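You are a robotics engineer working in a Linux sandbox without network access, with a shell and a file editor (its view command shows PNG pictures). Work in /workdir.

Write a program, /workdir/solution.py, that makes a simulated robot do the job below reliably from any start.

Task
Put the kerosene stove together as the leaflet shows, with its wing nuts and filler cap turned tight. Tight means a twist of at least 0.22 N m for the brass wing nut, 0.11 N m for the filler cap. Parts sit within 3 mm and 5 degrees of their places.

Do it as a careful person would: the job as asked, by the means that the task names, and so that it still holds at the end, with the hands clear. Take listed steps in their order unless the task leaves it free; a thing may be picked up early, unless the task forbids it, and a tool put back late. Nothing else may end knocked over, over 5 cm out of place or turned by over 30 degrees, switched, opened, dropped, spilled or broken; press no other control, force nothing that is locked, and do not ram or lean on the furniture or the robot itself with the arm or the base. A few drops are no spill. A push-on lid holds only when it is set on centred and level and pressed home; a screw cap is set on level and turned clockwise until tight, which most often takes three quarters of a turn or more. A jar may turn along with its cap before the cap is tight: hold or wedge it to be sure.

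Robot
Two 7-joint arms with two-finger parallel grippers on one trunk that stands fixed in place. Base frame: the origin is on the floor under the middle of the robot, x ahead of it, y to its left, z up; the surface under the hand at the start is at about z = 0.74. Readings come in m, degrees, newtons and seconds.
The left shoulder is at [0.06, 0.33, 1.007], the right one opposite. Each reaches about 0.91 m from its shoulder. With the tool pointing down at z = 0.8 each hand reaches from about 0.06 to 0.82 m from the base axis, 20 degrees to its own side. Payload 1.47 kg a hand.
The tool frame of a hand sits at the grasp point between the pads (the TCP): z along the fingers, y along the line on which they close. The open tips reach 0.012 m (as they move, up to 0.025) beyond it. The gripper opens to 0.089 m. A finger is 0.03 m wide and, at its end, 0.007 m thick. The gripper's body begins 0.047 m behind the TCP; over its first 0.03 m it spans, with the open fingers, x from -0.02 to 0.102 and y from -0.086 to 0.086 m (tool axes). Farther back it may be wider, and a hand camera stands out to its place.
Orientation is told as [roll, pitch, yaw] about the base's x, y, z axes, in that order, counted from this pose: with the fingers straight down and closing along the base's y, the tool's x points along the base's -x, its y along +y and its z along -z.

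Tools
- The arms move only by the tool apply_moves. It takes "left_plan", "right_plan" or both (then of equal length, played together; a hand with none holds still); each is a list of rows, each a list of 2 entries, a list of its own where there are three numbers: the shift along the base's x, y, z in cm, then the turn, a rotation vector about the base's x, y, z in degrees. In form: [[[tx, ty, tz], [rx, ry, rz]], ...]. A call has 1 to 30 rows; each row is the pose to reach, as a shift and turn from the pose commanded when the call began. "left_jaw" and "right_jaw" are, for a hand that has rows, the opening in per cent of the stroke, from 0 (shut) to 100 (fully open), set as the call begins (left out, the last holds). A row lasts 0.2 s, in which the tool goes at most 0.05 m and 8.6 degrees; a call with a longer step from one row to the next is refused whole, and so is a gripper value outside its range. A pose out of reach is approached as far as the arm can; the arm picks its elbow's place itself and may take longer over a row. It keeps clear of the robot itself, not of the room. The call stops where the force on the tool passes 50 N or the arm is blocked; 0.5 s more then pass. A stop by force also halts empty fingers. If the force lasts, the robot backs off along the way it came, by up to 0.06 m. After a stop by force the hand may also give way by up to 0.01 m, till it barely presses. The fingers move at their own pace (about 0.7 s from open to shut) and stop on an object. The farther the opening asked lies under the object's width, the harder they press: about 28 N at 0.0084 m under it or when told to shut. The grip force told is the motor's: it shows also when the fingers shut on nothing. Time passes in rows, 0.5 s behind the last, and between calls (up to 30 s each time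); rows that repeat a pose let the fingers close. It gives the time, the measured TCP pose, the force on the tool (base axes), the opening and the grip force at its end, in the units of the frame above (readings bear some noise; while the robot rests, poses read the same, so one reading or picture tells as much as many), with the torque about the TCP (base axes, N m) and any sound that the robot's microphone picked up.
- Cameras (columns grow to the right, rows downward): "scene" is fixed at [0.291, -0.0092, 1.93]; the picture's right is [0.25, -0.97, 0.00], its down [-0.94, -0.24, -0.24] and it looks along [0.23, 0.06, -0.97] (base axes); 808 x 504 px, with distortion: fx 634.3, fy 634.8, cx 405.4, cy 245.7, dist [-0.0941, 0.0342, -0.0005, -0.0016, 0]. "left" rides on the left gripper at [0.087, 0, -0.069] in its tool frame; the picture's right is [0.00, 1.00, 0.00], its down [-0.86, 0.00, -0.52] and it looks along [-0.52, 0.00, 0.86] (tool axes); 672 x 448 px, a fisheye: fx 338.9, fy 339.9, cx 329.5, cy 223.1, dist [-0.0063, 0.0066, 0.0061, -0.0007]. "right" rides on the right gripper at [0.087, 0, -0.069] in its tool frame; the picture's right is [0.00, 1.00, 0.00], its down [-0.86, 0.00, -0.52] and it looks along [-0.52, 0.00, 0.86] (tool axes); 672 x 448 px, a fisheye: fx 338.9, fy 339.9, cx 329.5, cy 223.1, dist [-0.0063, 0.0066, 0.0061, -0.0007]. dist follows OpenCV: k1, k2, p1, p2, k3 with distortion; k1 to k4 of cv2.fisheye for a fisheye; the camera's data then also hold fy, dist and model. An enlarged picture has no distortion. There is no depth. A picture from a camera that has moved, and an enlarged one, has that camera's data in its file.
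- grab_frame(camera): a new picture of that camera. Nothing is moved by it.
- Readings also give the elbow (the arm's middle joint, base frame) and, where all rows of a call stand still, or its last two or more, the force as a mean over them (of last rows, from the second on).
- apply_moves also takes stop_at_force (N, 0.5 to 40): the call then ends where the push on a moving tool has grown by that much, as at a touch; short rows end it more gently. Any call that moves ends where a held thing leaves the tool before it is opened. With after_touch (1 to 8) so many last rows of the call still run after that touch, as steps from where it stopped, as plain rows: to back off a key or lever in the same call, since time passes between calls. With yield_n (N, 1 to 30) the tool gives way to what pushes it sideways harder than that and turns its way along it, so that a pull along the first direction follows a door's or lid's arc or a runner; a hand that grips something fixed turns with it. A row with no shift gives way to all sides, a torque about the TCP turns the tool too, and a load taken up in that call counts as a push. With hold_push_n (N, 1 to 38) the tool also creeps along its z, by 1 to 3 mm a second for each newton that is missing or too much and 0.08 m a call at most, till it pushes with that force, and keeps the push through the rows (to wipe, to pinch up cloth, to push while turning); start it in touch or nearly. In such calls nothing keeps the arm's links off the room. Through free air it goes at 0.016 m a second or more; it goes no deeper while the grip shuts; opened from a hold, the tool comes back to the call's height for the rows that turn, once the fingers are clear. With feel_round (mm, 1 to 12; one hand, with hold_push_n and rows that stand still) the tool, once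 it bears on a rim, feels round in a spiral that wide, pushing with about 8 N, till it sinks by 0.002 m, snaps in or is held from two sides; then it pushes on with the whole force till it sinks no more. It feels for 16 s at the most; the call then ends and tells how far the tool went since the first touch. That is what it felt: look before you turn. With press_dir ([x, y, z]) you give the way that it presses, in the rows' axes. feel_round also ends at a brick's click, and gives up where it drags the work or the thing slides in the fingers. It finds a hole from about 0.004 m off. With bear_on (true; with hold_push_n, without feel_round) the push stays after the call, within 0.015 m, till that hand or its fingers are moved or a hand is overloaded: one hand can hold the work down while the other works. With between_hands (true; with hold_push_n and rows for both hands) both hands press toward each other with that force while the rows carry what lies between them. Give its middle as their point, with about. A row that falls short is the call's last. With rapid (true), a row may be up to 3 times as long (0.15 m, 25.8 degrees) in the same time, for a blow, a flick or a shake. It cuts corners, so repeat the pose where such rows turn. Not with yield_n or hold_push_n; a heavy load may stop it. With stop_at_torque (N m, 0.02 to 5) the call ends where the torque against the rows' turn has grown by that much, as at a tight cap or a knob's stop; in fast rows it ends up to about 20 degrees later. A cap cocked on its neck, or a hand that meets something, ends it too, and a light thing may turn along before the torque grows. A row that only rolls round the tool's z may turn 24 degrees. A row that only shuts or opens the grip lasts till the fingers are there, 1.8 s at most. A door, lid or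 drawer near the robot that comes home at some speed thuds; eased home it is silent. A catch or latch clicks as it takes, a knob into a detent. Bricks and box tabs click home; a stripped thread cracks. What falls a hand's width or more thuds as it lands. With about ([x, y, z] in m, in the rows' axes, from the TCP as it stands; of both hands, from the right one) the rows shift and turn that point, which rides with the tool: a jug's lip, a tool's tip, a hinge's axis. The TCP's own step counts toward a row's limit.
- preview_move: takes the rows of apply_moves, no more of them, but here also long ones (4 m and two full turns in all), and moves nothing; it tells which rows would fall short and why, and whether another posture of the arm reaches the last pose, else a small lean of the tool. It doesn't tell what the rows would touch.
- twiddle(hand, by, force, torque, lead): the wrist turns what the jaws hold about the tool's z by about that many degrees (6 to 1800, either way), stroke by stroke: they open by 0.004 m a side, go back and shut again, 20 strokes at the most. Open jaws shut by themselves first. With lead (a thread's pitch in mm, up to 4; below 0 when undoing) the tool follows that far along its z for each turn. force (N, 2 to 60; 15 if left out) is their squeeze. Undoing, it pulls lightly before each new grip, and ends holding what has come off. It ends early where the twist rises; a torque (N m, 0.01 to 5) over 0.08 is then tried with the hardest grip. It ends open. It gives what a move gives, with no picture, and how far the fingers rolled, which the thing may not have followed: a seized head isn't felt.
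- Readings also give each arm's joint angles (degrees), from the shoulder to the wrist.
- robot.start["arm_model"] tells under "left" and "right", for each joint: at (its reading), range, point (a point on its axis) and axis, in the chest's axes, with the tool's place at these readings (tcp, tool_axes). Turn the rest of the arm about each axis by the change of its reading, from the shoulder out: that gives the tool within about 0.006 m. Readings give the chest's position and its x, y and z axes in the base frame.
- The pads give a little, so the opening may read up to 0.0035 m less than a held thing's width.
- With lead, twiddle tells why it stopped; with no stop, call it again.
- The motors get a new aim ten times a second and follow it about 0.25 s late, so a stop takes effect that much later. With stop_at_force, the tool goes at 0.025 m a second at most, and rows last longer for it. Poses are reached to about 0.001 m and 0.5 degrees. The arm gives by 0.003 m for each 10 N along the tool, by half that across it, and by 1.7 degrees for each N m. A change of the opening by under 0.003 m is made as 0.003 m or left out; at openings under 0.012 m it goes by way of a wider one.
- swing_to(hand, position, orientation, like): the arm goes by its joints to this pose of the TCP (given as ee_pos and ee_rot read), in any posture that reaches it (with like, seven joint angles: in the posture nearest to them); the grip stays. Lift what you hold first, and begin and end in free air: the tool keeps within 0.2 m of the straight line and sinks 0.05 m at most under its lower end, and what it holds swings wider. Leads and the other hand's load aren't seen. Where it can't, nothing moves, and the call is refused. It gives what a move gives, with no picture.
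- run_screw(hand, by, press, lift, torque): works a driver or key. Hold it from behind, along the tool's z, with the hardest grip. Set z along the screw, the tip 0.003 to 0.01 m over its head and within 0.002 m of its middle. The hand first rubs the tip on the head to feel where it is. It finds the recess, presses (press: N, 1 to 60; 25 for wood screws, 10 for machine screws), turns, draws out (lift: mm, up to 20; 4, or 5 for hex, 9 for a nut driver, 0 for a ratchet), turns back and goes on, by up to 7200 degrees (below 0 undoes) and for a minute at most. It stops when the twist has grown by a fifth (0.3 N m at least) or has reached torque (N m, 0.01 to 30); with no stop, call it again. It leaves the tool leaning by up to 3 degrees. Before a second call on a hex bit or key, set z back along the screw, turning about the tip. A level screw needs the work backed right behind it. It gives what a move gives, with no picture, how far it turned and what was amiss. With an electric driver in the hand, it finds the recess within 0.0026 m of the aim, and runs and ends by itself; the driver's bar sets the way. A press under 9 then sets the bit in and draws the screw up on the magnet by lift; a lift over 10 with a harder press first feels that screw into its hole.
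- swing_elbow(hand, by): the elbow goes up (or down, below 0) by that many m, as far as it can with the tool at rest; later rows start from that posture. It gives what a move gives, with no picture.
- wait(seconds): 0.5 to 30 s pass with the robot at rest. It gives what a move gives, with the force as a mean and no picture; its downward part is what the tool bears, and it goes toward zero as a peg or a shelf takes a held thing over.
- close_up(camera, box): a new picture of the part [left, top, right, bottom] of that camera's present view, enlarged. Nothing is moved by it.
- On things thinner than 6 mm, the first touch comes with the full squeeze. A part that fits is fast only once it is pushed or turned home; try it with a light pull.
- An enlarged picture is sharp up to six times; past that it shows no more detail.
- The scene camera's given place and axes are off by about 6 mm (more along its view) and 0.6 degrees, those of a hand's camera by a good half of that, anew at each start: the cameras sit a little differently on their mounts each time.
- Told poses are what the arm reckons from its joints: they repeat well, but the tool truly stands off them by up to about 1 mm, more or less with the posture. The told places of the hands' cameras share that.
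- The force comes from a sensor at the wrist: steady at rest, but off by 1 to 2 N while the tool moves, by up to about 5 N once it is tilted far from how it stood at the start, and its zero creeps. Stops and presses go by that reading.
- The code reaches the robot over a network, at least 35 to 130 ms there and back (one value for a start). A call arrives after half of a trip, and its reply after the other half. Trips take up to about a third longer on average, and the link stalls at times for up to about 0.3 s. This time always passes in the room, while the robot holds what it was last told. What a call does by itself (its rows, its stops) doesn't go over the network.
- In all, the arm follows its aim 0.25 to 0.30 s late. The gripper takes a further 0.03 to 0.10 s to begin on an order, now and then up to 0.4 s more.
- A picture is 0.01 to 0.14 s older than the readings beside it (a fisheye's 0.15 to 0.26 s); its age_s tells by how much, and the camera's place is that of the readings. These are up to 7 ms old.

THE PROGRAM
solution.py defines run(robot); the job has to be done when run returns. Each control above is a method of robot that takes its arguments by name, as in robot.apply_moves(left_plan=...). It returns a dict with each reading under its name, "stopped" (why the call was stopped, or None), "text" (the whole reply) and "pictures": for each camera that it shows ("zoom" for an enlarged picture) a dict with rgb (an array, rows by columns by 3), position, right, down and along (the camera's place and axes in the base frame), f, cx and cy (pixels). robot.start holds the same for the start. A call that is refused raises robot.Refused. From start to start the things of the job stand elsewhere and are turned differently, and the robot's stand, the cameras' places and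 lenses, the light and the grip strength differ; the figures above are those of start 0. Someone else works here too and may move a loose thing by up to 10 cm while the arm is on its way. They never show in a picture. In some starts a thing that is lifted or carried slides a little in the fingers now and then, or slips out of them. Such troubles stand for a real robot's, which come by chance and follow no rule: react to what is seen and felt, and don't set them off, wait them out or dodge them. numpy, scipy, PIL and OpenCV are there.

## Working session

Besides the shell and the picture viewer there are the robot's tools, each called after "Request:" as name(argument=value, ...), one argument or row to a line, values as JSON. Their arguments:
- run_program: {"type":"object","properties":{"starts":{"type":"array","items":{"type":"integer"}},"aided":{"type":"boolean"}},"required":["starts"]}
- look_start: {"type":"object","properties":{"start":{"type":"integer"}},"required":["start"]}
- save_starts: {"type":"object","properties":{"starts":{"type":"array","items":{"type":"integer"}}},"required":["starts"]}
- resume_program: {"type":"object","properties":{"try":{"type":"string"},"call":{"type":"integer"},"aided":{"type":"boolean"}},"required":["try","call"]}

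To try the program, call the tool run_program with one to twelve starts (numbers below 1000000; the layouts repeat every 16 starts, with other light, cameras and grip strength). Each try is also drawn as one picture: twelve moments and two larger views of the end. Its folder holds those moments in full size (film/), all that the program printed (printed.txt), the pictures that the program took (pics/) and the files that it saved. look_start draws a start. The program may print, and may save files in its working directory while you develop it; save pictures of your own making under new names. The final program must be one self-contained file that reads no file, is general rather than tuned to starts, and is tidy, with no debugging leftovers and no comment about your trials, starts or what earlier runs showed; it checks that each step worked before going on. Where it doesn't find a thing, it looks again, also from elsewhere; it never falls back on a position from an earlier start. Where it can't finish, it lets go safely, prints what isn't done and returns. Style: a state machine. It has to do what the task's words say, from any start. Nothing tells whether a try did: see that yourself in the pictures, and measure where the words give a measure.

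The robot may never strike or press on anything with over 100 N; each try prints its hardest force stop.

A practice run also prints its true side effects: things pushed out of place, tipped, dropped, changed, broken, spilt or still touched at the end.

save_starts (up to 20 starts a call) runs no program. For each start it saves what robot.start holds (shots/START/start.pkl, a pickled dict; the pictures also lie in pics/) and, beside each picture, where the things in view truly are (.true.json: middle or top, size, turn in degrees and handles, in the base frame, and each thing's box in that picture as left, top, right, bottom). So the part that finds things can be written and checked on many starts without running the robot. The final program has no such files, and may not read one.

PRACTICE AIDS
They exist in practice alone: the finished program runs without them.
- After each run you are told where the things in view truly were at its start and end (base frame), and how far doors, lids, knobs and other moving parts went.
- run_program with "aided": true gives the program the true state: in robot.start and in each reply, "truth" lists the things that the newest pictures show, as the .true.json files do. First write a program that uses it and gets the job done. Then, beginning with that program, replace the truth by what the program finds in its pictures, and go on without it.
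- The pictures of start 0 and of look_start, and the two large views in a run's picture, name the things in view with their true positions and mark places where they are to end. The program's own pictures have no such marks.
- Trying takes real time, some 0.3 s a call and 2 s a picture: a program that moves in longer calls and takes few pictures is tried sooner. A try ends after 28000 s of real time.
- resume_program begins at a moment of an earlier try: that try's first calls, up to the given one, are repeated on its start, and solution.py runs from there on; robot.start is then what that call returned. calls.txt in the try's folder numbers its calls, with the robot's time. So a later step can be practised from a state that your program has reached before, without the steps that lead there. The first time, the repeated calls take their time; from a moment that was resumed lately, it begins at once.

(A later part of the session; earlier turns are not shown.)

```bash
cd /workdir && cat src/c_vision.py src/d_arm.py
```

```text
# ------------------------------------------------------------------------------------------------ vision

class View:
    """A picture, with the pose of its camera and of the hand that carries it."""

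    def __init__(self, picture, hand, mount, white):
        axes = np.array([picture["right"], picture["down"], picture["along"]]).T
        self.told = frame(picture["position"])
        self.told[:3, :3] = Rotation.from_matrix(axes).as_matrix()
        self.pose = self.told @ mount
        self.hand, self.white = hand, white
        self.focal = np.array([picture["f"], picture.get("fy", picture["f"])])
        self.centre = np.array([picture["cx"], picture["cy"]])
        self.fisheye = np.array(picture["dist"]) if picture.get("model") == "fisheye" else None
        self.rgb = picture["rgb"]
        self.size = np.array(self.rgb.shape[1::-1])
        self.tones = cv2.GaussianBlur(np.sqrt(self.rgb.astype(np.float32) / 255), (0, 0), 0.8)

    @property
    def eye(self):
        return self.pose[:3, 3]

    def open_field(self):
        """1 where the picture shows the room, 0 where the hand or the lens's rim is in the way."""
        field = (cv2.blur(self.rgb.max(2), (5, 5)) > 3).astype(np.uint8)
        for solid in self.hand.shape.solids:
            pixels = self.project(carry(self.hand.pose, solid.skin(0.02)))
            cv2.fillConvexPoly(field, cv2.convexHull(np.clip(pixels, -3000, 3000).astype(np.int32)), 0)
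        return cv2.erode(field, np.ones((9, 9), np.uint8), borderValue=0).astype(np.float32)

    def pixels(self, seen):
        """Where points given in the camera's frame lie in the picture."""
        if self.fisheye is None:
            return seen[..., :2] / np.maximum(seen[..., 2:], 1e-6) * self.focal + self.centre
        aside = np.maximum(length(seen[..., :2]), 1e-12)
        angle = np.arctan2(aside, seen[..., 2])
        angle = angle * np.polyval([*self.fisheye[::-1], 1], np.minimum(angle, 1.3) ** 2)
        return seen[..., :2] * (angle / aside)[..., None] * self.focal + self.centre

    def project(self, points):
        return self.pixels((points - self.eye) @ self.pose[:3, :3])

    def inside(self, pixels, border=2):
        return ((pixels > border) & (pixels < self.size - 1 - border)).all(-1)

    @staticmethod
    def sample(image, pixels):
        return cv2.remap(image, pixels.astype(np.float32), None, cv2.INTER_LINEAR)

    def visible_edges(self, thing, others):
        """The thing's edge points and tangents, in its own frame, that nothing hides from this camera."""
        eye = carry(inverse(thing.pose), self.eye[None])[0]
        edges = np.vstack([thing.shape.edges] + [flank.outline(eye) for flank in thing.shape.flanks])
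        edges = edges[self.inside(self.project(carry(thing.pose, edges[:, :3])))]
        for blocker in (thing, self.hand, *others):
            edges = edges[~blocker.hides(carry(thing.pose, edges[:, :3]), self.eye)]
        return edges

    def trace(self, placed, edges, reach):
        """Looks across each edge point, up to reach to either side, for the picture's own edge."""
        seen = carry(placed, edges[:, :3])
        pixels = self.pixels(seen)
        along = unit(self.pixels(carry(placed, edges[:, :3] + 0.1 * MM * edges[:, 3:])) - pixels)
        normals = along[:, ::-1] * (1, -1)
        scale = self.focal[0] / np.median(length(seen))
        wide = max(2.0, reach * scale)
        steps = np.arange(-math.ceil(wide) - 1.5, math.ceil(wide) + 1.6, 0.5)
        lines = pixels[:, None] + steps[:, None] * normals[:, None]
        profile = sum(self.sample(self.tones, lines + aside * along[:, None]) for aside in (-1.5, 0, 1.5)) / 3
        contrast, steps = length(profile[:, 4:] - profile[:, :-4]), steps[2:-2]
        before, here, after = contrast[:, :-2], contrast[:, 1:-1], contrast[:, 2:]
        peaks = np.where((here > before) & (here >= after), np.sqrt(here), 0)
        best = np.arange(len(edges)), np.argmax(peaks * np.exp(-(steps[1:-1] / wide) ** 2), 1)
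        bend = np.minimum(before[best] - 2 * here[best] + after[best], -1e-6)
        offsets = steps[1:-1][best[1]] + 0.25 * (before[best] - after[best]) / bend
        found = (peaks[best] ** 2 > 0.025) & self.inside(pixels, wide + 3)
        return pixels + offsets[:, None] * normals, normals, found, scale


@dataclass
class Match:
    """How well a fitted model lies on the picture: the share and the number of its edge points that do."""
    share: float
    count: int


def solve(thing, views, others, place, spread, reaches):
    """Fits parameters so that the thing's edges fall on those of the views.

    place(x) gives the thing's pose in each camera's frame, spread how far each parameter may be from zero,
    reaches how far from the model an edge is looked for in each round.
    """
    spread = np.array(spread, float)
    x = np.zeros(len(spread))
    match = Match(0.0, 0)
    for reach in reaches:
        traced, total = [], 0
        for index, (view, placed) in enumerate(zip(views, place(x * spread))):
            edges = view.visible_edges(thing.at(view.pose @ placed), others)
            if len(edges):
                pixels, normals, found, scale = view.trace(placed, edges, reach)
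                noise = max(0.5, 0.15 * MM * scale)
                traced.append((index, edges[found, :3], pixels[found], normals[found] / noise))
                total += len(edges)

        def misfit(trial):
            poses = place(trial * spread)
            return np.concatenate([np.zeros(0)] + [dot(views[index].pixels(carry(poses[index], points)) - pixels, normals)
                                                   for index, points, pixels, normals in traced])

        errors = misfit(x)
        slopes = np.stack([(misfit(x + 0.01 * axis) - errors) / 0.01 for axis in np.eye(len(x))], 1)
        change = np.zeros(len(x))
        for tolerance in np.geomspace(max(1.0, 4 * reach / MM), 1.0, 6):
            weights = 0.25 / (1 + ((errors + slopes @ change) / tolerance) ** 2) ** 1.5
            change = -np.linalg.solve(slopes.T * weights @ slopes + np.eye(len(x)), slopes.T * weights @ errors + x)
        x += change
        count = int((np.abs(misfit(x)) < 2).sum())
        match = Match(count / max(total, 1), count)
    return x * spread, match


ON_TABLE = (10 * MM, 10 * MM, 0.1 * MM, 0.05, 0.05, 10)
FINE = np.array([2, 1.2, 0.7, 0.5]) * MM
COARSE = np.r_[4 * MM, 3 * MM, FINE]


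def fit(thing, views, others=(), spread=ON_TABLE, about=None, reaches=FINE):
    """The thing's pose as the views show it, free by spread along and about the axes of the frame about.

    The model's size is a little free too, so that a small error in it isn't taken for a change of distance.
    """
    about = frame(thing.position) if about is None else about
    rest = inverse(about) @ thing.pose
    cameras = [inverse(view.pose) @ about for view in views]
    middle = frame(np.mean(thing.shape.bounds, 0))

    def place(x):
        pose = twist(x[:6]) @ rest @ middle @ np.diag([1 + x[6]] * 3 + [1]) @ inverse(middle)
        return [camera @ pose for camera in cameras]

    x, match = solve(thing, views, others, place, [*spread, 0.3 * MM / thing.shape.reach], reaches)
    pose = about @ twist(x[:6]) @ rest
    if not thing.shape.period:
        pose = pose @ frame(yaw=-bearing((inverse(thing.pose) @ pose)[:3, 0]))
    return pose, match


def best_fit(thing, poses, *arguments):
    """The best of the fits that begin at each of the poses."""
    return max((fit(thing.at(pose), *arguments) for pose in poses), key=lambda fitted: fitted[1].share * fitted[1].count)


def fit_mount(thing, views, others, mount):
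    """The way a hand's camera sits on its mount, from views of one thing from several sides."""
    about = frame(thing.position)
    rest = inverse(about) @ thing.pose

    def place(x):
        pose, seat = about @ twist(x[:6]) @ rest, mount @ twist(x[6:12])
        return [inverse(view.told @ seat @ twist(play)) @ pose for view, play in zip(views, x[12:].reshape(-1, 6))]

    spread = [10 * MM, 10 * MM, 0.3 * MM, 0.03, 0.03, 5] + [3 * MM] * 3 + [0.5] * 3
    spread += ([0.2 * MM] * 3 + [0.03] * 3) * len(views)
    x, match = solve(thing, views, others, place, spread, COARSE)
    return about @ twist(x[:6]) @ rest, mount @ twist(x[6:12]), match


def ramp(values, low, high):
    return np.clip((values - low) / (high - low), 0, 1)


COLOURS = {
    "green": lambda red, blue, light: ramp(-red, 0.1, 0.3),
    "red": lambda red, blue, light: ramp(red, 0.4, 0.65),
    "brass": lambda red, blue, light: ramp(-blue, 0.12, 0.45) * ramp(-red, -0.5, -0.35),
    "wood": lambda red, blue, light: ramp(red, 0.04, 0.11) * ramp(-blue, 0.0, 0.08) * ramp(-red, -0.45, -0.35),
    "black": lambda red, blue, light: ramp(-light, 0.4, 0.9) * ramp(-np.abs(red), -0.3, -0.15),
    "table": lambda red, blue, light: (ramp(-np.abs(red), -0.17, -0.1) * ramp(-np.abs(blue), -0.16, -0.08)
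                                       * ramp(light, -0.8, -0.55)),
}


@dataclass
class Looks:
    """How a part shows from above: round edges and a coloured band at one level (all in mm)."""
    level: float
    circles: tuple = ()
    colour: str = None
    band: tuple = (0, 0)
    half_length: float = 0


LOOKS = {
    "tank": Looks(98, (27, 41, 64)),
    "plate": Looks(7, (62, 120), "green", (66, 116)),
    "pan ring": Looks(10, (54, 72), "black", (56, 70)),
    "chimney": Looks(84, (57, 60)),
    "wide sleeve": Looks(78, (43, 46)),
    "narrow sleeve": Looks(68, (23, 26)),
    "spreader": Looks(9, (28,), "brass", (0, 26)),
    "rack": Looks(28, (), "wood", (0, 23), half_length=97),
    "cap": Looks(17, (15,), "red", (0, 14)),
    "dipstick": Looks(8, (), "red", (0, 7)),
    "nut": Looks(9, (), "brass", (0, 8)),
}
CELL = 2 * MM


def table_colour(views):
    """The colour that one camera gives to the bare table."""
    points = np.array(list(itertools.product(span(0.3, 0.8, 0.01), span(-0.45, 0.45, 0.01), [TABLE])))
    colours = np.vstack([view.sample(view.rgb, pixels[view.inside(pixels)][None])[0]
                         for view in views for pixels in [view.project(points)]]) + 4.0
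    ratio = colours[:, 1] / colours[:, 0]
    plain = colours[(ratio > 0.72) & (ratio < 1.15)]
    return np.median(plain[plain[:, 1] > np.percentile(plain[:, 1], 35)], 0)


def coloured(rgb, white, colour):
    """How much each pixel has the colour, from 0 to 1, judged against the table's."""
    red, green, blue = np.moveaxis(np.log((rgb + np.float32(4)) / white.astype(np.float32)), -1, 0)
    return COLOURS[colour](red - green, blue - green, green)


def from_above(views, window, level):
    """For each view, the window of a level plane as it shows from straight above, and the weight of each cell."""
    cells = np.stack(np.meshgrid(*(np.arange(low, high, CELL) for low, high in zip(*window)), [TABLE + level],
                                 indexing="ij"), -1)[:, :, 0].astype(np.float32)
    for view in views:
        pixels = view.project(cells)
        weight = view.sample(view.open_field, pixels) * (view.focal[0] / length(cells - view.eye) ** 2) ** 2
        if weight.any():
            shrink = max(0.3, 0.4 * CELL * view.focal[0] / (view.eye[2] - TABLE - level))
            yield view, view.sample(cv2.GaussianBlur(view.rgb, (0, 0), shrink), pixels), weight.astype(np.float32)


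def votes(looks, views, window):
    """How much each cell of the window looks like the part's middle, and the best turn of a long part there."""
    sums, total = 0, 1e-3
    for view, rgb, weight in from_above(views, window, looks.level * MM):
        tones = np.sqrt(rgb / np.float32(255))
        down, right = (cv2.Sobel(tones, -1, dx, 1 - dx) / 8 for dx in (0, 1))
        strength = dot(down, down) + dot(right, right) + 0.02 ** 2
        layers = [(dot(down, down) - dot(right, right)) / strength, 2 * dot(down, right) / strength,
                  coloured(rgb, view.white, looks.colour) if looks.colour else 0 * weight]
        sums, total = sums + np.array(layers) * weight, total + weight
    if np.isscalar(sums):
        return np.zeros((1, 1)), np.zeros((1, 1))
    layers = (sums / total).astype(np.float32)
    extent = int((max([*looks.circles, looks.band[1]]) + looks.half_length + 16) * MM / CELL)
    x, y = np.mgrid[-extent:extent + 1, -extent:extent + 1] * CELL / MM

    def spread(layer, kernel):
        return cv2.filter2D(layer, -1, kernel.astype(np.float32), borderType=cv2.BORDER_CONSTANT)

    parts, turns = [], np.zeros(layers[0].shape)
    if looks.circles:
        rings = sum(np.exp(-((np.hypot(x, y) - radius) / 1.5) ** 2) for radius in looks.circles)
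        angle = 2 * np.arctan2(y, x)
        parts.append(spread(layers[0], rings * np.cos(angle) / rings.sum())
                     + spread(layers[1], rings * np.sin(angle) / rings.sum()))
    if looks.colour:
        yaws, scores = np.arange(0, 180 if looks.half_length else 1, 4), []
        for cos, sin in (polar(1, yaw) for yaw in yaws):
            radius = np.hypot(np.maximum(np.abs(x * cos + y * sin) - looks.half_length, 0), y * cos - x * sin)
            band = (radius >= looks.band[0]) & (radius <= looks.band[1])
            rim = (radius > looks.band[1] + 5) & (radius < looks.band[1] + 14)
            scores.append(spread(layers[2], band / band.sum() - rim / rim.sum()))
        parts.append(np.max(scores, 0))
        turns = yaws[np.argmax(scores, 0)]
    return np.prod(np.maximum(parts, 0), 0) ** (1 / len(parts)), turns


def resting(kind):
    """The pose of a part that lies on the table, relative to the spot under the middle that it is found by."""
    return LYING_DIPSTICK if kind == "dipstick" else np.eye(4)


def best_turn(thing, spot, views, yaws):
    """The turn about the spot at which the thing's edges lie on the most contrast."""
    rest = inverse(spot) @ thing.pose
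    above = carry(inverse(thing.pose), thing.position[None] + (0, 0, 9))[0]
    edges = np.vstack([thing.shape.edges] + [flank.outline(above) for flank in thing.shape.flanks])
    poses, score = spot @ frame(yaw=yaws) @ rest, 0
    for view in views:
        pixels = view.project(carry(poses, edges[:, :3]))
        along = unit(view.project(carry(poses, edges[:, :3] + 0.1 * MM * edges[:, 3:])) - pixels)
        reach = max(1.2, 0.8 * MM * view.focal[0] / length(thing.position - view.eye))
        across, lengthwise = (length(view.sample(view.tones, pixels + way) - view.sample(view.tones, pixels - way))
                              for way in (reach * along[..., ::-1] * (1, -1), reach * along))
        clear = view.sample(view.open_field, pixels)
        score = score + (clear * (np.minimum(across, 0.25) - np.minimum(lengthwise, 0.25))).mean(1)
    return poses[np.argmax(score)]


def clearest(views, point, others, count=3):
    """The views that show the point best."""
    def sharpness(view):
        pixel = view.project(point[None])
        hidden = any(thing.hides(point[None], view.eye)[0] for thing in others)
        shown = view.inside(pixel, 15)[0] and view.sample(view.open_field, pixel[None])[0, 0] > 0.5 and not hidden
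        return shown * view.focal[0] * (view.eye[2] - point[2]) / length(view.eye - point) ** 2
    return sorted((view for view in views if sharpness(view) > 0), key=sharpness, reverse=True)[:count]


def search(kind, views, others, window, count=1):
    """The likeliest things of a kind that stand or lie within the window, best first, each with its score."""
    looks, shape = LOOKS[kind], SHAPES[kind]
    border = int((shape.radius + 0.015) / CELL)
    window = np.array(window) + np.array([[-1], [1]]) * border * CELL
    scores, turns = votes(looks, views, window)
    scores[:border] = scores[-border:] = scores[:, :border] = scores[:, -border:] = 0
    found = []
    for _ in range(count + 6):
        cell = np.unravel_index(np.argmax(scores), scores.shape)
        vote = float(scores[cell])
        if vote < 0.06 or (len(found) >= count and vote < 0.6 * found[count - 1][0]):
            break
        cv2.circle(scores, (int(cell[1]), int(cell[0])), int(max(0.022, 0.6 * shape.radius) / CELL), 0, -1)
        spot = frame((*(window[0] + CELL * np.array(cell)), TABLE), yaw=turns[cell])
        thing = Thing(kind, shape, spot @ resting(kind))
        near = [other for other in others if length(other.position - thing.position) < 0.45]
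        chosen = clearest(views, spot[:3, 3] + (0, 0, looks.level * MM), near)
        if not chosen or any(other.distance(spot[None, :3, 3] + (0, 0, 2 * MM))[0] < 2 * MM for other in near):
            continue
        if (shape.period or lean(thing.pose) > 45) and not looks.half_length:
            thing.pose = best_turn(thing, spot, chosen, np.arange(0, shape.period or 360, 1.5))
        reaches = np.r_[np.clip(shape.radius / 15, 2 * MM, 8 * MM), 3 * MM, FINE]
        thing.pose, match = fit_on_table(thing, chosen, near, reaches)
        if any(other.distance(thing.skin).min() < -4 * MM for other in near):
            continue
        found = sorted(found + [(vote * math.sqrt(match.share), thing)], key=lambda entry: -entry[0])
    return found[:count]


def fit_on_table(thing, views, others, reaches=FINE):
    """The pose of a thing that rests on the table."""
    if thing.kind == "rack":
        poses = [thing.pose @ frame((x * MM, 0, 0)) for x in (0, -5, 5, -10, 10)]
        return best_fit(thing, poses, views, others, ON_TABLE, None, reaches)
    if thing.kind != "dipstick":
        return fit(thing, views, others, reaches=reaches)
    head = frame(carry(thing.pose, np.array([[0, 0, 42.25 * MM]]))[0], yaw=bearing(thing.pose[:3, 2]))
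    return fit(thing, views, others, (5 * MM, 5 * MM, 0.2 * MM, 0.01, 1.5, 10), head, reaches)


def wicks_in(rack, views, others):
    """The wicks in the rack, whose holes lie toward one of its ends."""
    def stocked(yaw):
        wicks = [Thing("wick", SHAPES["wick"], rack.pose @ frame(yaw=yaw) @ frame(np.array(hole) * MM))
                 for hole in RACK_HOLES]
        spread = (2 * MM, 2 * MM, 0.1 * MM, 0.1, 0.1, 0.1)
        fits = [fit(wick, clearest(views, wick.middle + (0, 0, 0.02), others), others, spread) for wick in wicks]
        return sum(match.share for _, match in fits), wicks
    return max(stocked(0), stocked(180), key=lambda entry: entry[0])[1]


# -------------------------------------------------------------------------------------------------- arms

STROKE = 0.089
CAMERA = frame((0.087, 0, -0.069), pitch=-31.17) @ frame(yaw=90)


def straight(start, end, step=0.04, turn=8.0):
    """Poses along the straight way from one pose to another."""
    shift, rotation = step_between(start, end)
    count = max(1, math.ceil(length(shift) / step), math.ceil(length(rotation) / turn))
    poses = np.array([twist(np.r_[0, 0, 0, rotation * (index + 1) / count]) @ start for index in range(count)])
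    poses[:, :3, 3] = start[:3, 3] + shift * np.arange(1, count + 1)[:, None] / count
    return poses


class Link:
    """The robot and its newest readings."""

    def __init__(self, robot):
        self.robot, self.readings = robot, dict(robot.start)

    def call(self, control, **arguments):
        try:
            reply = getattr(self.robot, control)(**arguments)
        except self.robot.Refused as refusal:
            raise Trouble(f"{control} was refused: {refusal}") from None
        self.readings.update(reply)
        return reply


@dataclass
class Load:
    """What a hand holds, with its pose in the tool frame."""
    thing: Thing
    pose: np.ndarray
    grip: Grip


class Arm:
    """One arm with its gripper and camera."""

    UPPER, FOREARM, HAND = (0.293, 0.0525), (0.3425, 0.0775), (0.247, 0.076)

    def __init__(self, link, side):
        self.link, self.side = link, side
        self.outward = 1 if side == "left" else -1
        self.shoulder = np.array([0.06, 0.33 * self.outward, 1.007])
        self.aim = self.pose
        self.mount = np.eye(4)
        self.white = None
        self.lens = View(link.readings["pictures"][side], None, self.mount, None)
        self.load = None

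    def reading(self, name):
        return np.array(self.link.readings[f"{self.side}_{name}"], float)

    @property
    def pose(self):
        return tool_pose(self.reading("ee_pos"), *self.reading("ee_rot"))

    @property
    def opening(self):
        return float(self.reading("width"))

    @property
    def yaw(self):
        return tool_angles(self.aim)[2]

    @property
    def holding(self):
        return self.load is not None and abs(self.opening - self.load.grip.width) < 4.5 * MM

    def joints(self, poses):
        """The joint angles that give the poses with the elbow straight up, and how much room they leave."""
        across, along = poses[..., :3, 0], poses[..., :3, 2]
        hub = poses[..., :3, 3] - self.HAND[0] * along - self.shoulder
        upper, lower = math.hypot(*self.UPPER), math.hypot(*self.FOREARM)
        kinks = math.atan2(*self.UPPER[::-1]), math.atan2(*self.FOREARM[::-1])
        forearm = unit(hub * (1, 1, 0))
        for _ in range(10):
            offset = unit(forearm - dot(forearm, along)[..., None] * along)
            wrist = hub - self.HAND[1] * offset
            reach, heading = length(wrist), np.arctan2(wrist[..., 1], wrist[..., 0])
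            elbow = np.arccos(np.clip((upper ** 2 + lower ** 2 - reach ** 2) / (2 * upper * lower), -1, 1)) - sum(kinks)
            lift = (np.arctan2(length(wrist[..., :2]), wrist[..., 2]) - kinks[0]
                    - np.arccos(np.clip((upper ** 2 + reach ** 2 - lower ** 2) / (2 * upper * reach), -1, 1)))
            slope = lift + np.pi - elbow
            forearm = np.stack([np.sin(slope) * np.cos(heading), np.sin(slope) * np.sin(heading), np.cos(slope)], -1)
        normal = np.stack([-np.sin(heading), np.cos(heading), 0 * heading], -1)
        hinge = unit(np.cross(forearm, along))
        roll = np.arctan2(dot(np.cross(normal, hinge), forearm), dot(normal, hinge))
        bend = np.arccos(np.clip(dot(forearm, along), -1, 1))
        spin = np.arctan2(dot(np.cross(offset, across), along), dot(offset, across))
        angles = np.degrees(np.stack([heading, lift, 0 * lift, np.pi - elbow, roll, bend, spin], -1))
        room = np.min([(upper + lower - 0.006 - reach) * 400, (length(wrist[..., :2]) - 0.12) * 400,
                       174 - angles[..., 3], angles[..., 5] - 12, 110 - np.abs(angles[..., 4]),
                       152 - np.abs(angles[..., 6]), 110 - np.abs(angles[..., 0])], 0)
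        return angles * np.where(np.arange(7) % 2, 1, -self.outward), room

    def room(self, poses):
        """Roughly how many degrees the tightest joint has to spare at each pose; below zero it is out of reach."""
        return self.joints(poses)[1]

    def within_reach(self, pose, room):
        """The pose, drawn in toward the shoulder or pushed out from it until the joints have that much room."""
        outward = unit((pose[:3, 3] - self.shoulder) * (1, 1, 0))
        poses = frame(np.array(sorted(span(-0.2, 0.12, 0.005), key=abs))[:, None] * outward) @ pose
        return poses[np.argmax(self.room(poses) >= room)]

    def swept(self, waypoints, step=0.04, turn=8.0):
        """Poses along the way through the waypoints, going round the shoulder and never past the wrist's stop."""
        offset, angles = waypoints[:, :3, 3] - self.shoulder, tool_angles(waypoints)
        spin = wrap(angles[:, 2] - bearing(offset) - 180)
        knots = np.column_stack([bearing(offset), length(offset[:, :2]), offset[:, 2], angles[:, :2], spin])
        shares = np.linspace(0, len(knots) - 1, 60 * len(knots) - 59)
        for _ in range(2):
            heading, radius, height, roll, pitch, spin = (np.interp(shares, range(len(knots)), k) for k in knots.T)
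            offset = np.column_stack([radius * np.cos(np.radians(heading)), radius * np.sin(np.radians(heading)), height])
            poses = tool_pose(self.shoulder + offset, roll, pitch, spin + heading + 180)
            shifts, turns = step_between(poses[:-1], poses[1:])
            rows = np.r_[0, np.cumsum(np.maximum(length(shifts) / step, length(turns) / turn) + 1e-9)]
            shares = np.interp(np.linspace(0, rows[-1], math.ceil(rows[-1]) + 1), rows, shares)
        return poses[1:]

    def follow(self, poses, opening=None, **options):
        """Goes through the poses, one a row; tells why the robot stopped on the way, if it did."""
        poses = np.reshape(poses, (-1, 4, 4))
        if opening is not None:
            options[f"{self.side}_jaw"] = float(np.clip(100 * opening / STROKE, 0, 100))
        while len(poses):
            shifts, turns = step_between(self.aim, poses[:30])
            for index in range(1, len(turns)):
                if length(turns[index] - turns[index - 1]) > 180:
                    turns[index] *= 1 - 360 / length(turns[index])
            count = max(1, int(np.argmax(np.r_[length(turns), 360] > 200)))
            rows = [[(100 * shift).tolist(), turn.tolist()] for shift, turn in zip(shifts[:count], turns[:count])]
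            stopped = self.link.call("apply_moves", **{f"{self.side}_plan": rows}, **options)["stopped"]
            self.aim, poses = poses[count - 1], poses[count:]
            if stopped or not self.is_at(self.aim):
                self.aim = self.pose
                return stopped or "it fell short"
        return None

    def is_at(self, pose):
        shift, turn = step_between(self.pose, pose)
        return length(shift) < 8 * MM and length(turn) < 5

    @property
    def twisted(self):
        """Whether the shoulder has wound itself up, so that its first joint may soon reach a stop."""
        return abs(self.reading("joint angles")[0] - self.joints(self.pose)[0][0]) > 80

    def go(self, pose, opening=None, step=0.04, **options):
        return self.follow(straight(self.aim, pose, step), opening, **options)

    def touch(self, pose, force=4.0):
        """Goes slowly toward the pose; tells whether it met something on the way."""
        return bool(self.go(pose, step=5 * MM, stop_at_force=force))

    def set_jaws(self, opening):
        self.follow(self.aim, opening)

    def settle(self, pose):
        """Goes to a nearby pose and works off the play of the joints."""
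        if self.go(pose, step=0.015):
            raise Trouble(f"the {self.side} hand was stopped while lining up")
        for _ in range(3):
            shift = step_between(self.pose, pose)[0][:2]
            if length(shift) < 0.4 * MM:
                return
            self.follow(shifted(pose, *0.5 * shift))
            self.aim = pose

    def roll(self, pose, angle, pace, **options):
        """Takes up the pose, then turns the wrist clockwise by the angle, at most by pace in a row."""
        poses = pose @ frame(yaw=span(0, angle, pace))
        return self.follow([*straight(self.aim, pose), *poses[1:], poses[-1]], **options)

    def rise(self, height):
        """Goes straight up, by as much of the height as is within reach."""
        poses = straight(self.aim, shifted(self.aim, z=height), 0.02)
        poses = poses[:max(1, int(np.argmin(np.r_[self.room(poses), -np.inf] > min(0, self.room(self.aim) - 1))))]
        return self.follow([*poses, poses[-1]])

    def swing(self, pose):
        """Goes by the joints to a pose in free air, into the posture with the elbow up."""
        reply = self.link.call("swing_to", hand=self.side, position=pose[:3, 3].tolist(),
                               orientation=tool_angles(pose).tolist(), like=self.joints(pose)[0].tolist())
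        self.aim = self.pose if reply["stopped"] else pose
        if reply["stopped"]:
            raise Trouble(f"the {self.side} arm was stopped in a swing ({reply['stopped']})")

    @property
    def rest_pose(self):
        return self.round_shoulder(22, 0.31, 1.16)

    def round_shoulder(self, heading, radius, height, pitch=0.0):
        """A pose with the camera on the far side; the heading counts toward the arm's own side."""
        heading *= self.outward
        return tool_pose((*(self.shoulder[:2] + polar(radius, heading)), height), 0, pitch, heading + 180)

    def hand(self, pose=None, opening=None):
        shape = hand_shape(self.opening if opening is None else opening)
        return Thing("hand", shape, self.pose if pose is None else pose)

    def look(self, points=None):
        """A picture from the hand's camera: the whole view, or an enlarged one round the points."""
        if points is None:
            picture = self.link.call("grab_frame", camera=self.side)["pictures"][self.side]
            return View(picture, self.hand(), self.mount, self.white)
        pixels, size = self.lens.pixels(carry(inverse(self.pose @ CAMERA @ self.mount), points)), self.lens.size
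        low, high = np.clip(pixels.min(0) - 8, 0, size), np.clip(pixels.max(0) + 8, 0, size)
        half = np.clip((high - low).max() / 2, 45, size.min() / 2)
        middle = np.clip((low + high) / 2, half, size - half)
        box = [int(value) for value in (*(middle - half), *(middle + half))]
        picture = self.link.call("close_up", camera=self.side, box=box)["pictures"]["zoom"]
        return View(picture, self.hand(), self.mount, self.white)
```

```bash
cd /workdir && cat src/e_bench.py src/f_planner.py
```

```text
# ------------------------------------------------------------------------------------ the table and paths

ROOMY = 0.03
LIFT = 0.095
HEADROOM = TABLE + 0.265


def footprint(*things):
    return cv2.convexHull(np.vstack([thing.skin for thing in things])[:, :2].astype(np.float32))[:, 0]


def outside(outline, point):
    """How far the point lies outside the outline; inside it is below zero."""
    return -cv2.pointPolygonTest(outline, (float(point[0]), float(point[1])), True)


def gap(one, other):
    return min(outside(outline, point) for outline, points in ((one, other), (other, one)) for point in points)


class Bench:
    """What stands where, and the ways round it.

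    The parts' common outline lies on the table, and neither the leaflet nor a wall stands within it.
    """

    def __init__(self, arms):
        self.arms = arms
        self.things = []
        self.holders = {}
        self.outline = np.float32([(0.1, -0.3), (0.7, -0.3), (0.7, 0.4), (0.1, 0.4)])

    def all(self, kind):
        return [thing for thing in self.things if thing.kind == kind]

    @property
    def tank(self):
        return self.all("tank")[0]

    def others(self, *left_out):
        return [thing for thing in self.things if thing not in left_out]

    def contents(self, holder):
        return [part for part in self.holders if self.holders[part] is holder]

    def put(self, thing, pose):
        """Notes a thing's pose; what sits in or on it goes along."""
        for part in self.contents(thing):
            part.pose = pose @ inverse(thing.pose) @ part.pose
        thing.pose = pose

    def loose(self, kind):
        return [thing for thing in self.all(kind) if self.holders.get(thing) is not self.tank]

    def forget(self, thing):
        for part in (*self.contents(thing), thing):
            self.things.remove(part)
            self.holders.pop(part, None)

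    def room_clearance(self, points):
        """The distance of the points from where the leaflet and the unseen parts of the room may begin."""
        xs, ys = self.outline.T
        across = span(ys.min(), ys.max(), 0.02)
        back = np.where(np.abs(ys - across[:, None]) < 0.15, xs, xs.mean()).max(1)
        beyond = np.interp(points[..., 1], across, back) + 0.09 - points[..., 0]
        right, left = min(ys.min() - 0.22, -0.6), max(ys.max() + 0.22, 0.6)
        return np.min([np.maximum(beyond, points[..., 2] - HEADROOM), points[..., 1] - right, left - points[..., 1]], 0)

    def clearance(self, poses, opening, obstacles, load=None):
        """How near the hand and its load come to anything at each pose; only the fingertips may near the table."""
        skin = hand_shape(opening).skin
        body = np.flatnonzero(skin[:, 2] < -0.015)
        if load:
            shape = load.thing.shape
            skin = np.vstack([skin, carry(load.pose, shape.skin[::max(1, len(shape.skin) // 600)])])
        points = carry(poses, skin)
        nearest = np.minimum(self.room_clearance(points), ROOMY)
        for thing in obstacles:
            near = (np.abs(points - thing.middle) < thing.shape.reach + ROOMY).all(-1)
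            if near.any():
                nearest[near] = np.minimum(nearest[near], thing.distance(points[near], ROOMY))
        return np.minimum(nearest.min(-1), points[:, body, 2].min(-1) - TABLE - 8 * MM)

    def obstacles(self, arm):
        return self.others(arm.load and arm.load.thing) + [other.hand() for other in self.arms if other is not arm]

    @staticmethod
    def route(arm, ends, clearance):
        """The rows of a way from one end to the other, up, across and down, or None if none is free."""
        slack, tightest = clearance(ends), min(0, arm.room(ends).min() - 1)

        def ways():
            if length(ends[1, :2, 3] - ends[0, :2, 3]) < 0.05:
                yield ends
            for height, room in itertools.product(np.arange(ends[:, 2, 3].max(), 1.24, 0.035), (2, 15)):
                climbs = [[arm.within_reach(shifted(end, z=share * (height - end[2, 3])), share * room)
                           for share in (0.25, 0.5, 0.75, 1)] for end in ends]
                yield np.array([ends[0], *climbs[0], *climbs[1][::-1], ends[1]])

        for way in ways():
            poses = arm.swept(way, 0.015, 6)
            allowed = [room + 0.2 * (length(shifts[:, :2]) + 2 * MM * length(turns))
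                       for room, (shifts, turns) in zip(slack, (step_between(poses, end) for end in ends))]
            needed = np.minimum(np.min(allowed, 0), ROOMY) - 3 * MM
            if arm.room(poses).min() >= tightest and all(
                    (clearance(poses[part::4]) >= needed[part::4]).all() for part in range(min(4, len(poses)))):
                return arm.swept(way)
        return None

    def move(self, arm, goal, opening=None):
        """Takes the hand, and what it holds, to the goal, and lets it come to rest there."""
        widest, obstacles = max(arm.opening, opening or 0), self.obstacles(arm)
        rows = self.route(arm, np.array([arm.aim, goal]), lambda poses: self.clearance(poses, widest, obstacles, arm.load))
        if rows is None:
            raise Trouble(f"the {arm.side} hand has no free way")
        stopped = arm.follow([*rows, goal], opening)
        if stopped:
            raise Trouble(f"the {arm.side} hand was stopped on its way ({stopped})")

    def park(self, arm):
        try:
            if not arm.is_at(arm.rest_pose):
                self.move(arm, arm.rest_pose)
        except Trouble:
            if not arm.twisted or arm.aim[2, 3] < HEADROOM + 0.1:
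                raise
        if arm.twisted:
            arm.swing(arm.rest_pose)

    def travel(self, arm, goal, opening=None):
        """Moves one hand, with the other one out of the way."""
        for other in self.arms:
            if other is not arm or (arm.twisted and not arm.load):
                self.park(other)
        self.move(arm, goal, opening)

    def viewpoints(self, arm, point, distances):
        """Free poses from which the hand's camera faces the point, with the camera's lean from upright for each."""
        grid = np.array(list(itertools.product(range(0, 360, 20), (-15, 0, 15, 30, 45), (-25, 0, 25), distances)))
        poses = tool_pose((0, 0, 0), grid[:, 2], grid[:, 1], grid[:, 0])
        cameras = poses @ CAMERA
        poses[:, :3, 3] = point - grid[:, 3:] * cameras[:, :3, 2] - cameras[:, :3, 3]
        poses = poses[(arm.room(poses) > 8) & (poses[:, 2, 3] > TABLE + 0.14)]
        if len(poses):
            poses = poses[self.clearance(poses, arm.opening, self.obstacles(arm)) >= ROOMY]
        return poses, np.degrees(np.arccos(-(poses @ CAMERA)[:, 2, 2]))


# ---------------------------------------------------------------------------------------------- planning

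POST_REACH = 0.665
SLID = ("tank", "rack")


@dataclass
class Errand:
    """A part's way to its seat or to another place on the table; the tank and the rack are slid there."""
    thing: Thing
    arm: Arm
    grip: Grip
    goal: np.ndarray
    seat: Seat
    effort: float

    def is_like(self, thing, arm, grip):
        return self.thing is thing and self.arm is arm and abs(self.grip.pose[2] - grip.pose[2]).max() < 1e-6


class Planner:
    """Chooses what to move next, with which hand and by which grip."""

    def __init__(self, bench):
        self.bench, self.arms = bench, bench.arms
        self.failures = []

    def effort(self, arm, poses, opening, lift, obstacles):
        """What speaks against each pose of the hand and the way straight up from it: infinite where it can't be."""
        room = np.minimum(arm.room(poses), arm.room(shifted(poses, z=lift)))
        leans = np.degrees(np.arccos(np.clip(-poses[:, 2, 2], -1, 1)))
        efforts = np.where(room > 0, np.maximum(0, 25 - room) / 10 + np.maximum(0, leans - 35) / 4, np.inf)
        gaps = np.where(room > 0, ROOMY, 0)
        for height in (0, 0.025, 0.05, 0.08, 0.11, 0.14, 0.17, 0.2):
            free = gaps > MM
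            if free.any():
                gaps[free] = np.minimum(gaps[free], self.bench.clearance(shifted(poses[free], z=height), opening, obstacles))
        return efforts + np.where(gaps > MM, np.maximum(0, 8 * MM - gaps) / (4 * MM), np.inf)

    def errand(self, thing, goals=(), seat=ON_THE_TABLE, obstacles=None):
        """The easiest way to pick a thing up and to put it at one of the goals, if there are any; or None.

        With obstacles of its own the errand is only a supposed one, and its paths aren't checked.
        """
        grips, turns = GRIPS[thing.kind]
        supposed = obstacles is not None or not len(goals)
        if obstacles is None:
            obstacles = self.bench.others(thing, *self.bench.contents(thing))
        best = Errand(thing, None, None, None, seat, np.inf)
        for grip, arm in itertools.product(grips, self.arms):
            cost = grip.cost + sum(failed.is_like(thing, arm, grip) for failed in self.failures)
            if best.effort <= cost:
                continue
            holds = frame(yaw=np.array(turns)) @ grip.pose
            efforts = cost + self.effort(arm, thing.pose @ holds, grip.opening, LIFT, obstacles)
            known, options = {}, []
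            for index in np.argsort(efforts):
                if efforts[index] >= min([best.effort] + [option.effort + 0.5 for option in options]):
                    break
                there = [0.0]
                if len(goals):
                    poses = shifted(goals @ holds[index], z=seat.rest)
                    keys = [tuple(np.round(pose, 4).flat) for pose in poses]
                    if any(key not in known for key in keys):
                        known.update(zip(keys, self.effort(arm, poses, grip.release, seat.hover * MM - seat.rest, obstacles)))
                    there = [known[key] for key in keys]
                goal = goals[np.argmin(there)] if len(goals) else None
                options.append(Errand(thing, arm, grip.turned(turns[index]), goal, seat, efforts[index] + min(there)))
            options = sorted((option for option in options if option.effort < best.effort), key=lambda option: option.effort)
            best = next((option for option in options[:2] if supposed or self.has_paths(option, obstacles)), best)
        return best if best.arm else None

    def has_paths(self, errand, obstacles):
        arm, grip = errand.arm, errand.grip
        load = Load(errand.thing, inverse(grip.pose), grip)
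        above = shifted(errand.thing.pose @ grip.pose, z=LIFT)
        there = shifted(errand.goal @ grip.pose, z=errand.seat.hover * MM)
        legs = [(arm.rest_pose, above, grip.opening, None)]
        if errand.thing.kind not in SLID:
            legs.append((above, there, grip.width, load))
        return all(self.bench.route(arm, np.array(ends), lambda poses: self.bench.clearance(poses, opening, obstacles, held))
                   is not None for *ends, opening, held in legs)

    def to_seat(self, thing, seat, obstacles=None):
        return self.errand(thing, self.bench.tank.pose @ seat.pose(np.array(seat.yaws)), seat, obstacles)

    def next_errand(self, seat):
        """The errand that fills the seat, or one that has to come before it."""
        first = self.fetch_tank_near() if not self.bench.contents(self.bench.tank) else None
        if seat.kind == "plate":
            first = self.clear_under_plate(seat)
        if first:
            return first
        parts = self.bench.loose(seat.kind)
        errands = filter(None, (self.to_seat(part, seat) for part in parts))
        errand = next(errands, None) if seat.kind == "wick" else min(errands, key=lambda e: e.effort, default=None)
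        for part in parts:
            errand = errand or (self.relay(part, seat) if self.errand(part) else self.uncover(part))
        if not errand:
            raise Trouble(f"no hand can bring the {seat.kind} to its place")
        return errand

    def spots(self, thing, kept_free=()):
        """Free places for the thing on the table, the best first."""
        outlines = [footprint(other) for other in self.bench.others(thing)] + list(kept_free)
        tank, radius, rated = self.bench.tank, thing.shape.reach, []
        for spot in itertools.product(span(0.24, 0.76, 0.02), span(-0.5, 0.6, 0.02), [TABLE]):
            if outside(self.bench.outline, spot) < -radius:
                room = min(length(spot - tank.position) - 0.17, *(outside(outline, spot) for outline in outlines)) - radius
                farthest = max(length(arm.shoulder[:2] - spot[:2]) for arm in self.arms)
                if room > 0.015:
                    rated.append((0.15 * farthest - min(room, 0.06), spot))
        chosen = []
        for _, spot in sorted(rated):
            if all(length(other - spot) > 0.06 for other in chosen):
                chosen.append(np.array(spot))
        return chosen[:16]

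    def relay(self, thing, seat=None, kept_free=()):
        """An errand that puts the thing where it is easy to pick up again and, if given, to take to its seat."""
        obstacles = self.bench.others(thing)
        for spot in self.spots(thing, kept_free):
            goals = frame(spot, yaw=np.arange(0, 360, 30)) @ resting(thing.kind)
            if not self.errand(thing, goals):
                continue
            onward = [self.to_seat(thing.at(goal), seat, obstacles) if seat else self.errand(thing.at(goal), obstacles=obstacles)
                      for goal in (goals if thing.shape.period or thing.kind == "dipstick" else goals[:1])]
            efforts = np.resize([errand.effort if errand else np.inf for errand in onward], len(goals))
            for tolerance in (0.5, 2, 5):
                usable = goals[efforts < efforts.min() + tolerance]
                errand = len(usable) and self.errand(thing, usable)
                if errand:
                    return errand
        return None

    def fetch_tank_near(self):
        """An errand toward having all three posts within reach of an upright hand, or None if they are."""
        tank = self.bench.tank
        posts = carry(tank.pose, np.c_[POSTS, [0] * 3] * MM)[:, :2]

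        def farthest(shift):
            return np.min([length(posts + shift - arm.shoulder[:2]) for arm in self.arms], 0).max()

        if farthest(0) < POST_REACH + 0.01:
            return None
        outlines = {thing: footprint(thing) for thing in self.bench.others(tank, *self.bench.holders)}
        base, options = footprint(tank), []
        for shift in np.array(list(itertools.product(span(-0.2, 0.04, 0.01), span(-0.16, 0.16, 0.01))), np.float32):
            if POST_REACH - 0.03 < farthest(shift) < POST_REACH and outside(self.bench.outline, tank.position[:2] + shift) < -0.055:
                swept = cv2.convexHull(np.vstack([base, base + shift]))[:, 0]
                blockers = [thing for thing, outline in outlines.items()
                            if gap(swept, outline) < 6 * MM or gap(base + shift, outline) < min(0.03, gap(base, outline))]
                options.append((length(shift) + sum(0.02 + 3 * thing.shape.reach for thing in blockers), shift, swept, blockers))
        for _, shift, swept, blockers in sorted(options, key=lambda option: option[0])[:12]:
            if not blockers:
                errand = self.errand(tank, shifted(tank.pose, *shift)[None])
            else:
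                errand = blockers[0].kind != "rack" and self.relay(blockers[0], kept_free=[swept])
            if errand:
                return errand
        raise Trouble("the tank is out of reach and can't be drawn nearer")

    def clear_under_plate(self, seat):
        """An errand that moves a nut or the pan ring from where the seated plate would bar the way to it, or None."""
        plate = Thing("plate", SHAPES["plate"], self.bench.tank.pose @ seat.pose())
        for part in self.bench.loose("nut") + self.bench.loose("pan ring"):
            now = self.errand(part)
            then = self.errand(part, obstacles=[plate, *self.bench.others(part, *self.bench.all("plate"))])
            if now and (not then or then.effort > now.effort + 1):
                errand = self.relay(part)
                if errand:
                    return errand
        return None

    def uncover(self, part):
        """An errand that moves a neighbour away from a part which no hand can get at, or None."""
        outline = footprint(part)
        neighbours = self.bench.others(part, self.bench.tank, *self.bench.holders)
        for blocker in sorted(neighbours, key=lambda thing: gap(footprint(thing), outline))[:3]:
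            rest = self.bench.others(part, blocker, *self.bench.contents(blocker))
            if self.errand(part, obstacles=rest):
                errand = self.nudge(blocker, part, rest) if blocker.kind == "rack" else self.relay(blocker, None, [outline])
                if errand:
                    return errand
        return None

    def nudge(self, rack, part, rest):
        """An errand that slides the rack a little, so that the part beside it can be picked up."""
        options = []
        for distance, heading in itertools.product((0.02, 0.035), range(0, 360, 45)):
            moved = rack.at(shifted(rack.pose, *polar(distance, bearing(rack.pose[:3, 0]) + heading)))
            on_table = outside(self.bench.outline, moved.position) < max(-0.025, outside(self.bench.outline, rack.position))
            if on_table and all(gap(footprint(rack, moved), footprint(thing)) > min(5 * MM, gap(footprint(rack), footprint(thing)) - MM)
                                for thing in (part, *rest)):
                afterwards, errand = self.errand(part, obstacles=[moved, *rest]), self.errand(rack, moved.pose[None])
                if afterwards and errand:
                    options.append((afterwards.effort + 20 * distance, errand))
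        return min(options, key=lambda option: option[0], default=(0, None))[1]

    def set_down(self, arm):
        """An errand that puts what the hand holds on a free place of the table, or None."""
        thing, obstacles = arm.load.thing, self.bench.others(arm.load.thing)
        for spot in self.spots(thing):
            goals = frame(spot, yaw=np.array(ANY_TURN)) @ resting(thing.kind)
            efforts = self.effort(arm, goals @ inverse(arm.load.pose), arm.load.grip.release, LIFT, obstacles)
            if efforts.min() < np.inf:
                return Errand(thing, arm, arm.load.grip, goals[np.argmin(efforts)], ON_THE_TABLE, efforts.min())
        return None

    def turning_room(self, thing, point, thread):
        """The hand that can turn farthest with its TCP at the point, with the highest and the lowest free yaw."""
        arcs = []
        for arm in self.arms:
            yaws = bearing(point - arm.shoulder) + 180 + np.arange(-145, 146, 5)
            efforts = self.effort(arm, tool_pose(point, yaw=yaws), thread.wide * MM, 0.02, self.bench.others(thing))
            for free, run in itertools.groupby(zip(yaws, efforts), lambda entry: entry[1] < 4):
                run = np.array(list(run))
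                if free:
                    arcs.append((min(np.ptp(run[:, 0]), 250) - 10 * run[:, 1].mean(), arm, run[-1, 0], run[0, 0]))
        _, arm, high, low = max(arcs, key=lambda arc: arc[0], default=(0, None, 0, 0))
        if high - low < (195 if thread.winged else 30):
            raise Trouble(f"no hand has room to turn the {thing.kind}")
        excess = max(0, high - low - 220) / 2
        return arm, high - excess, low + excess
```

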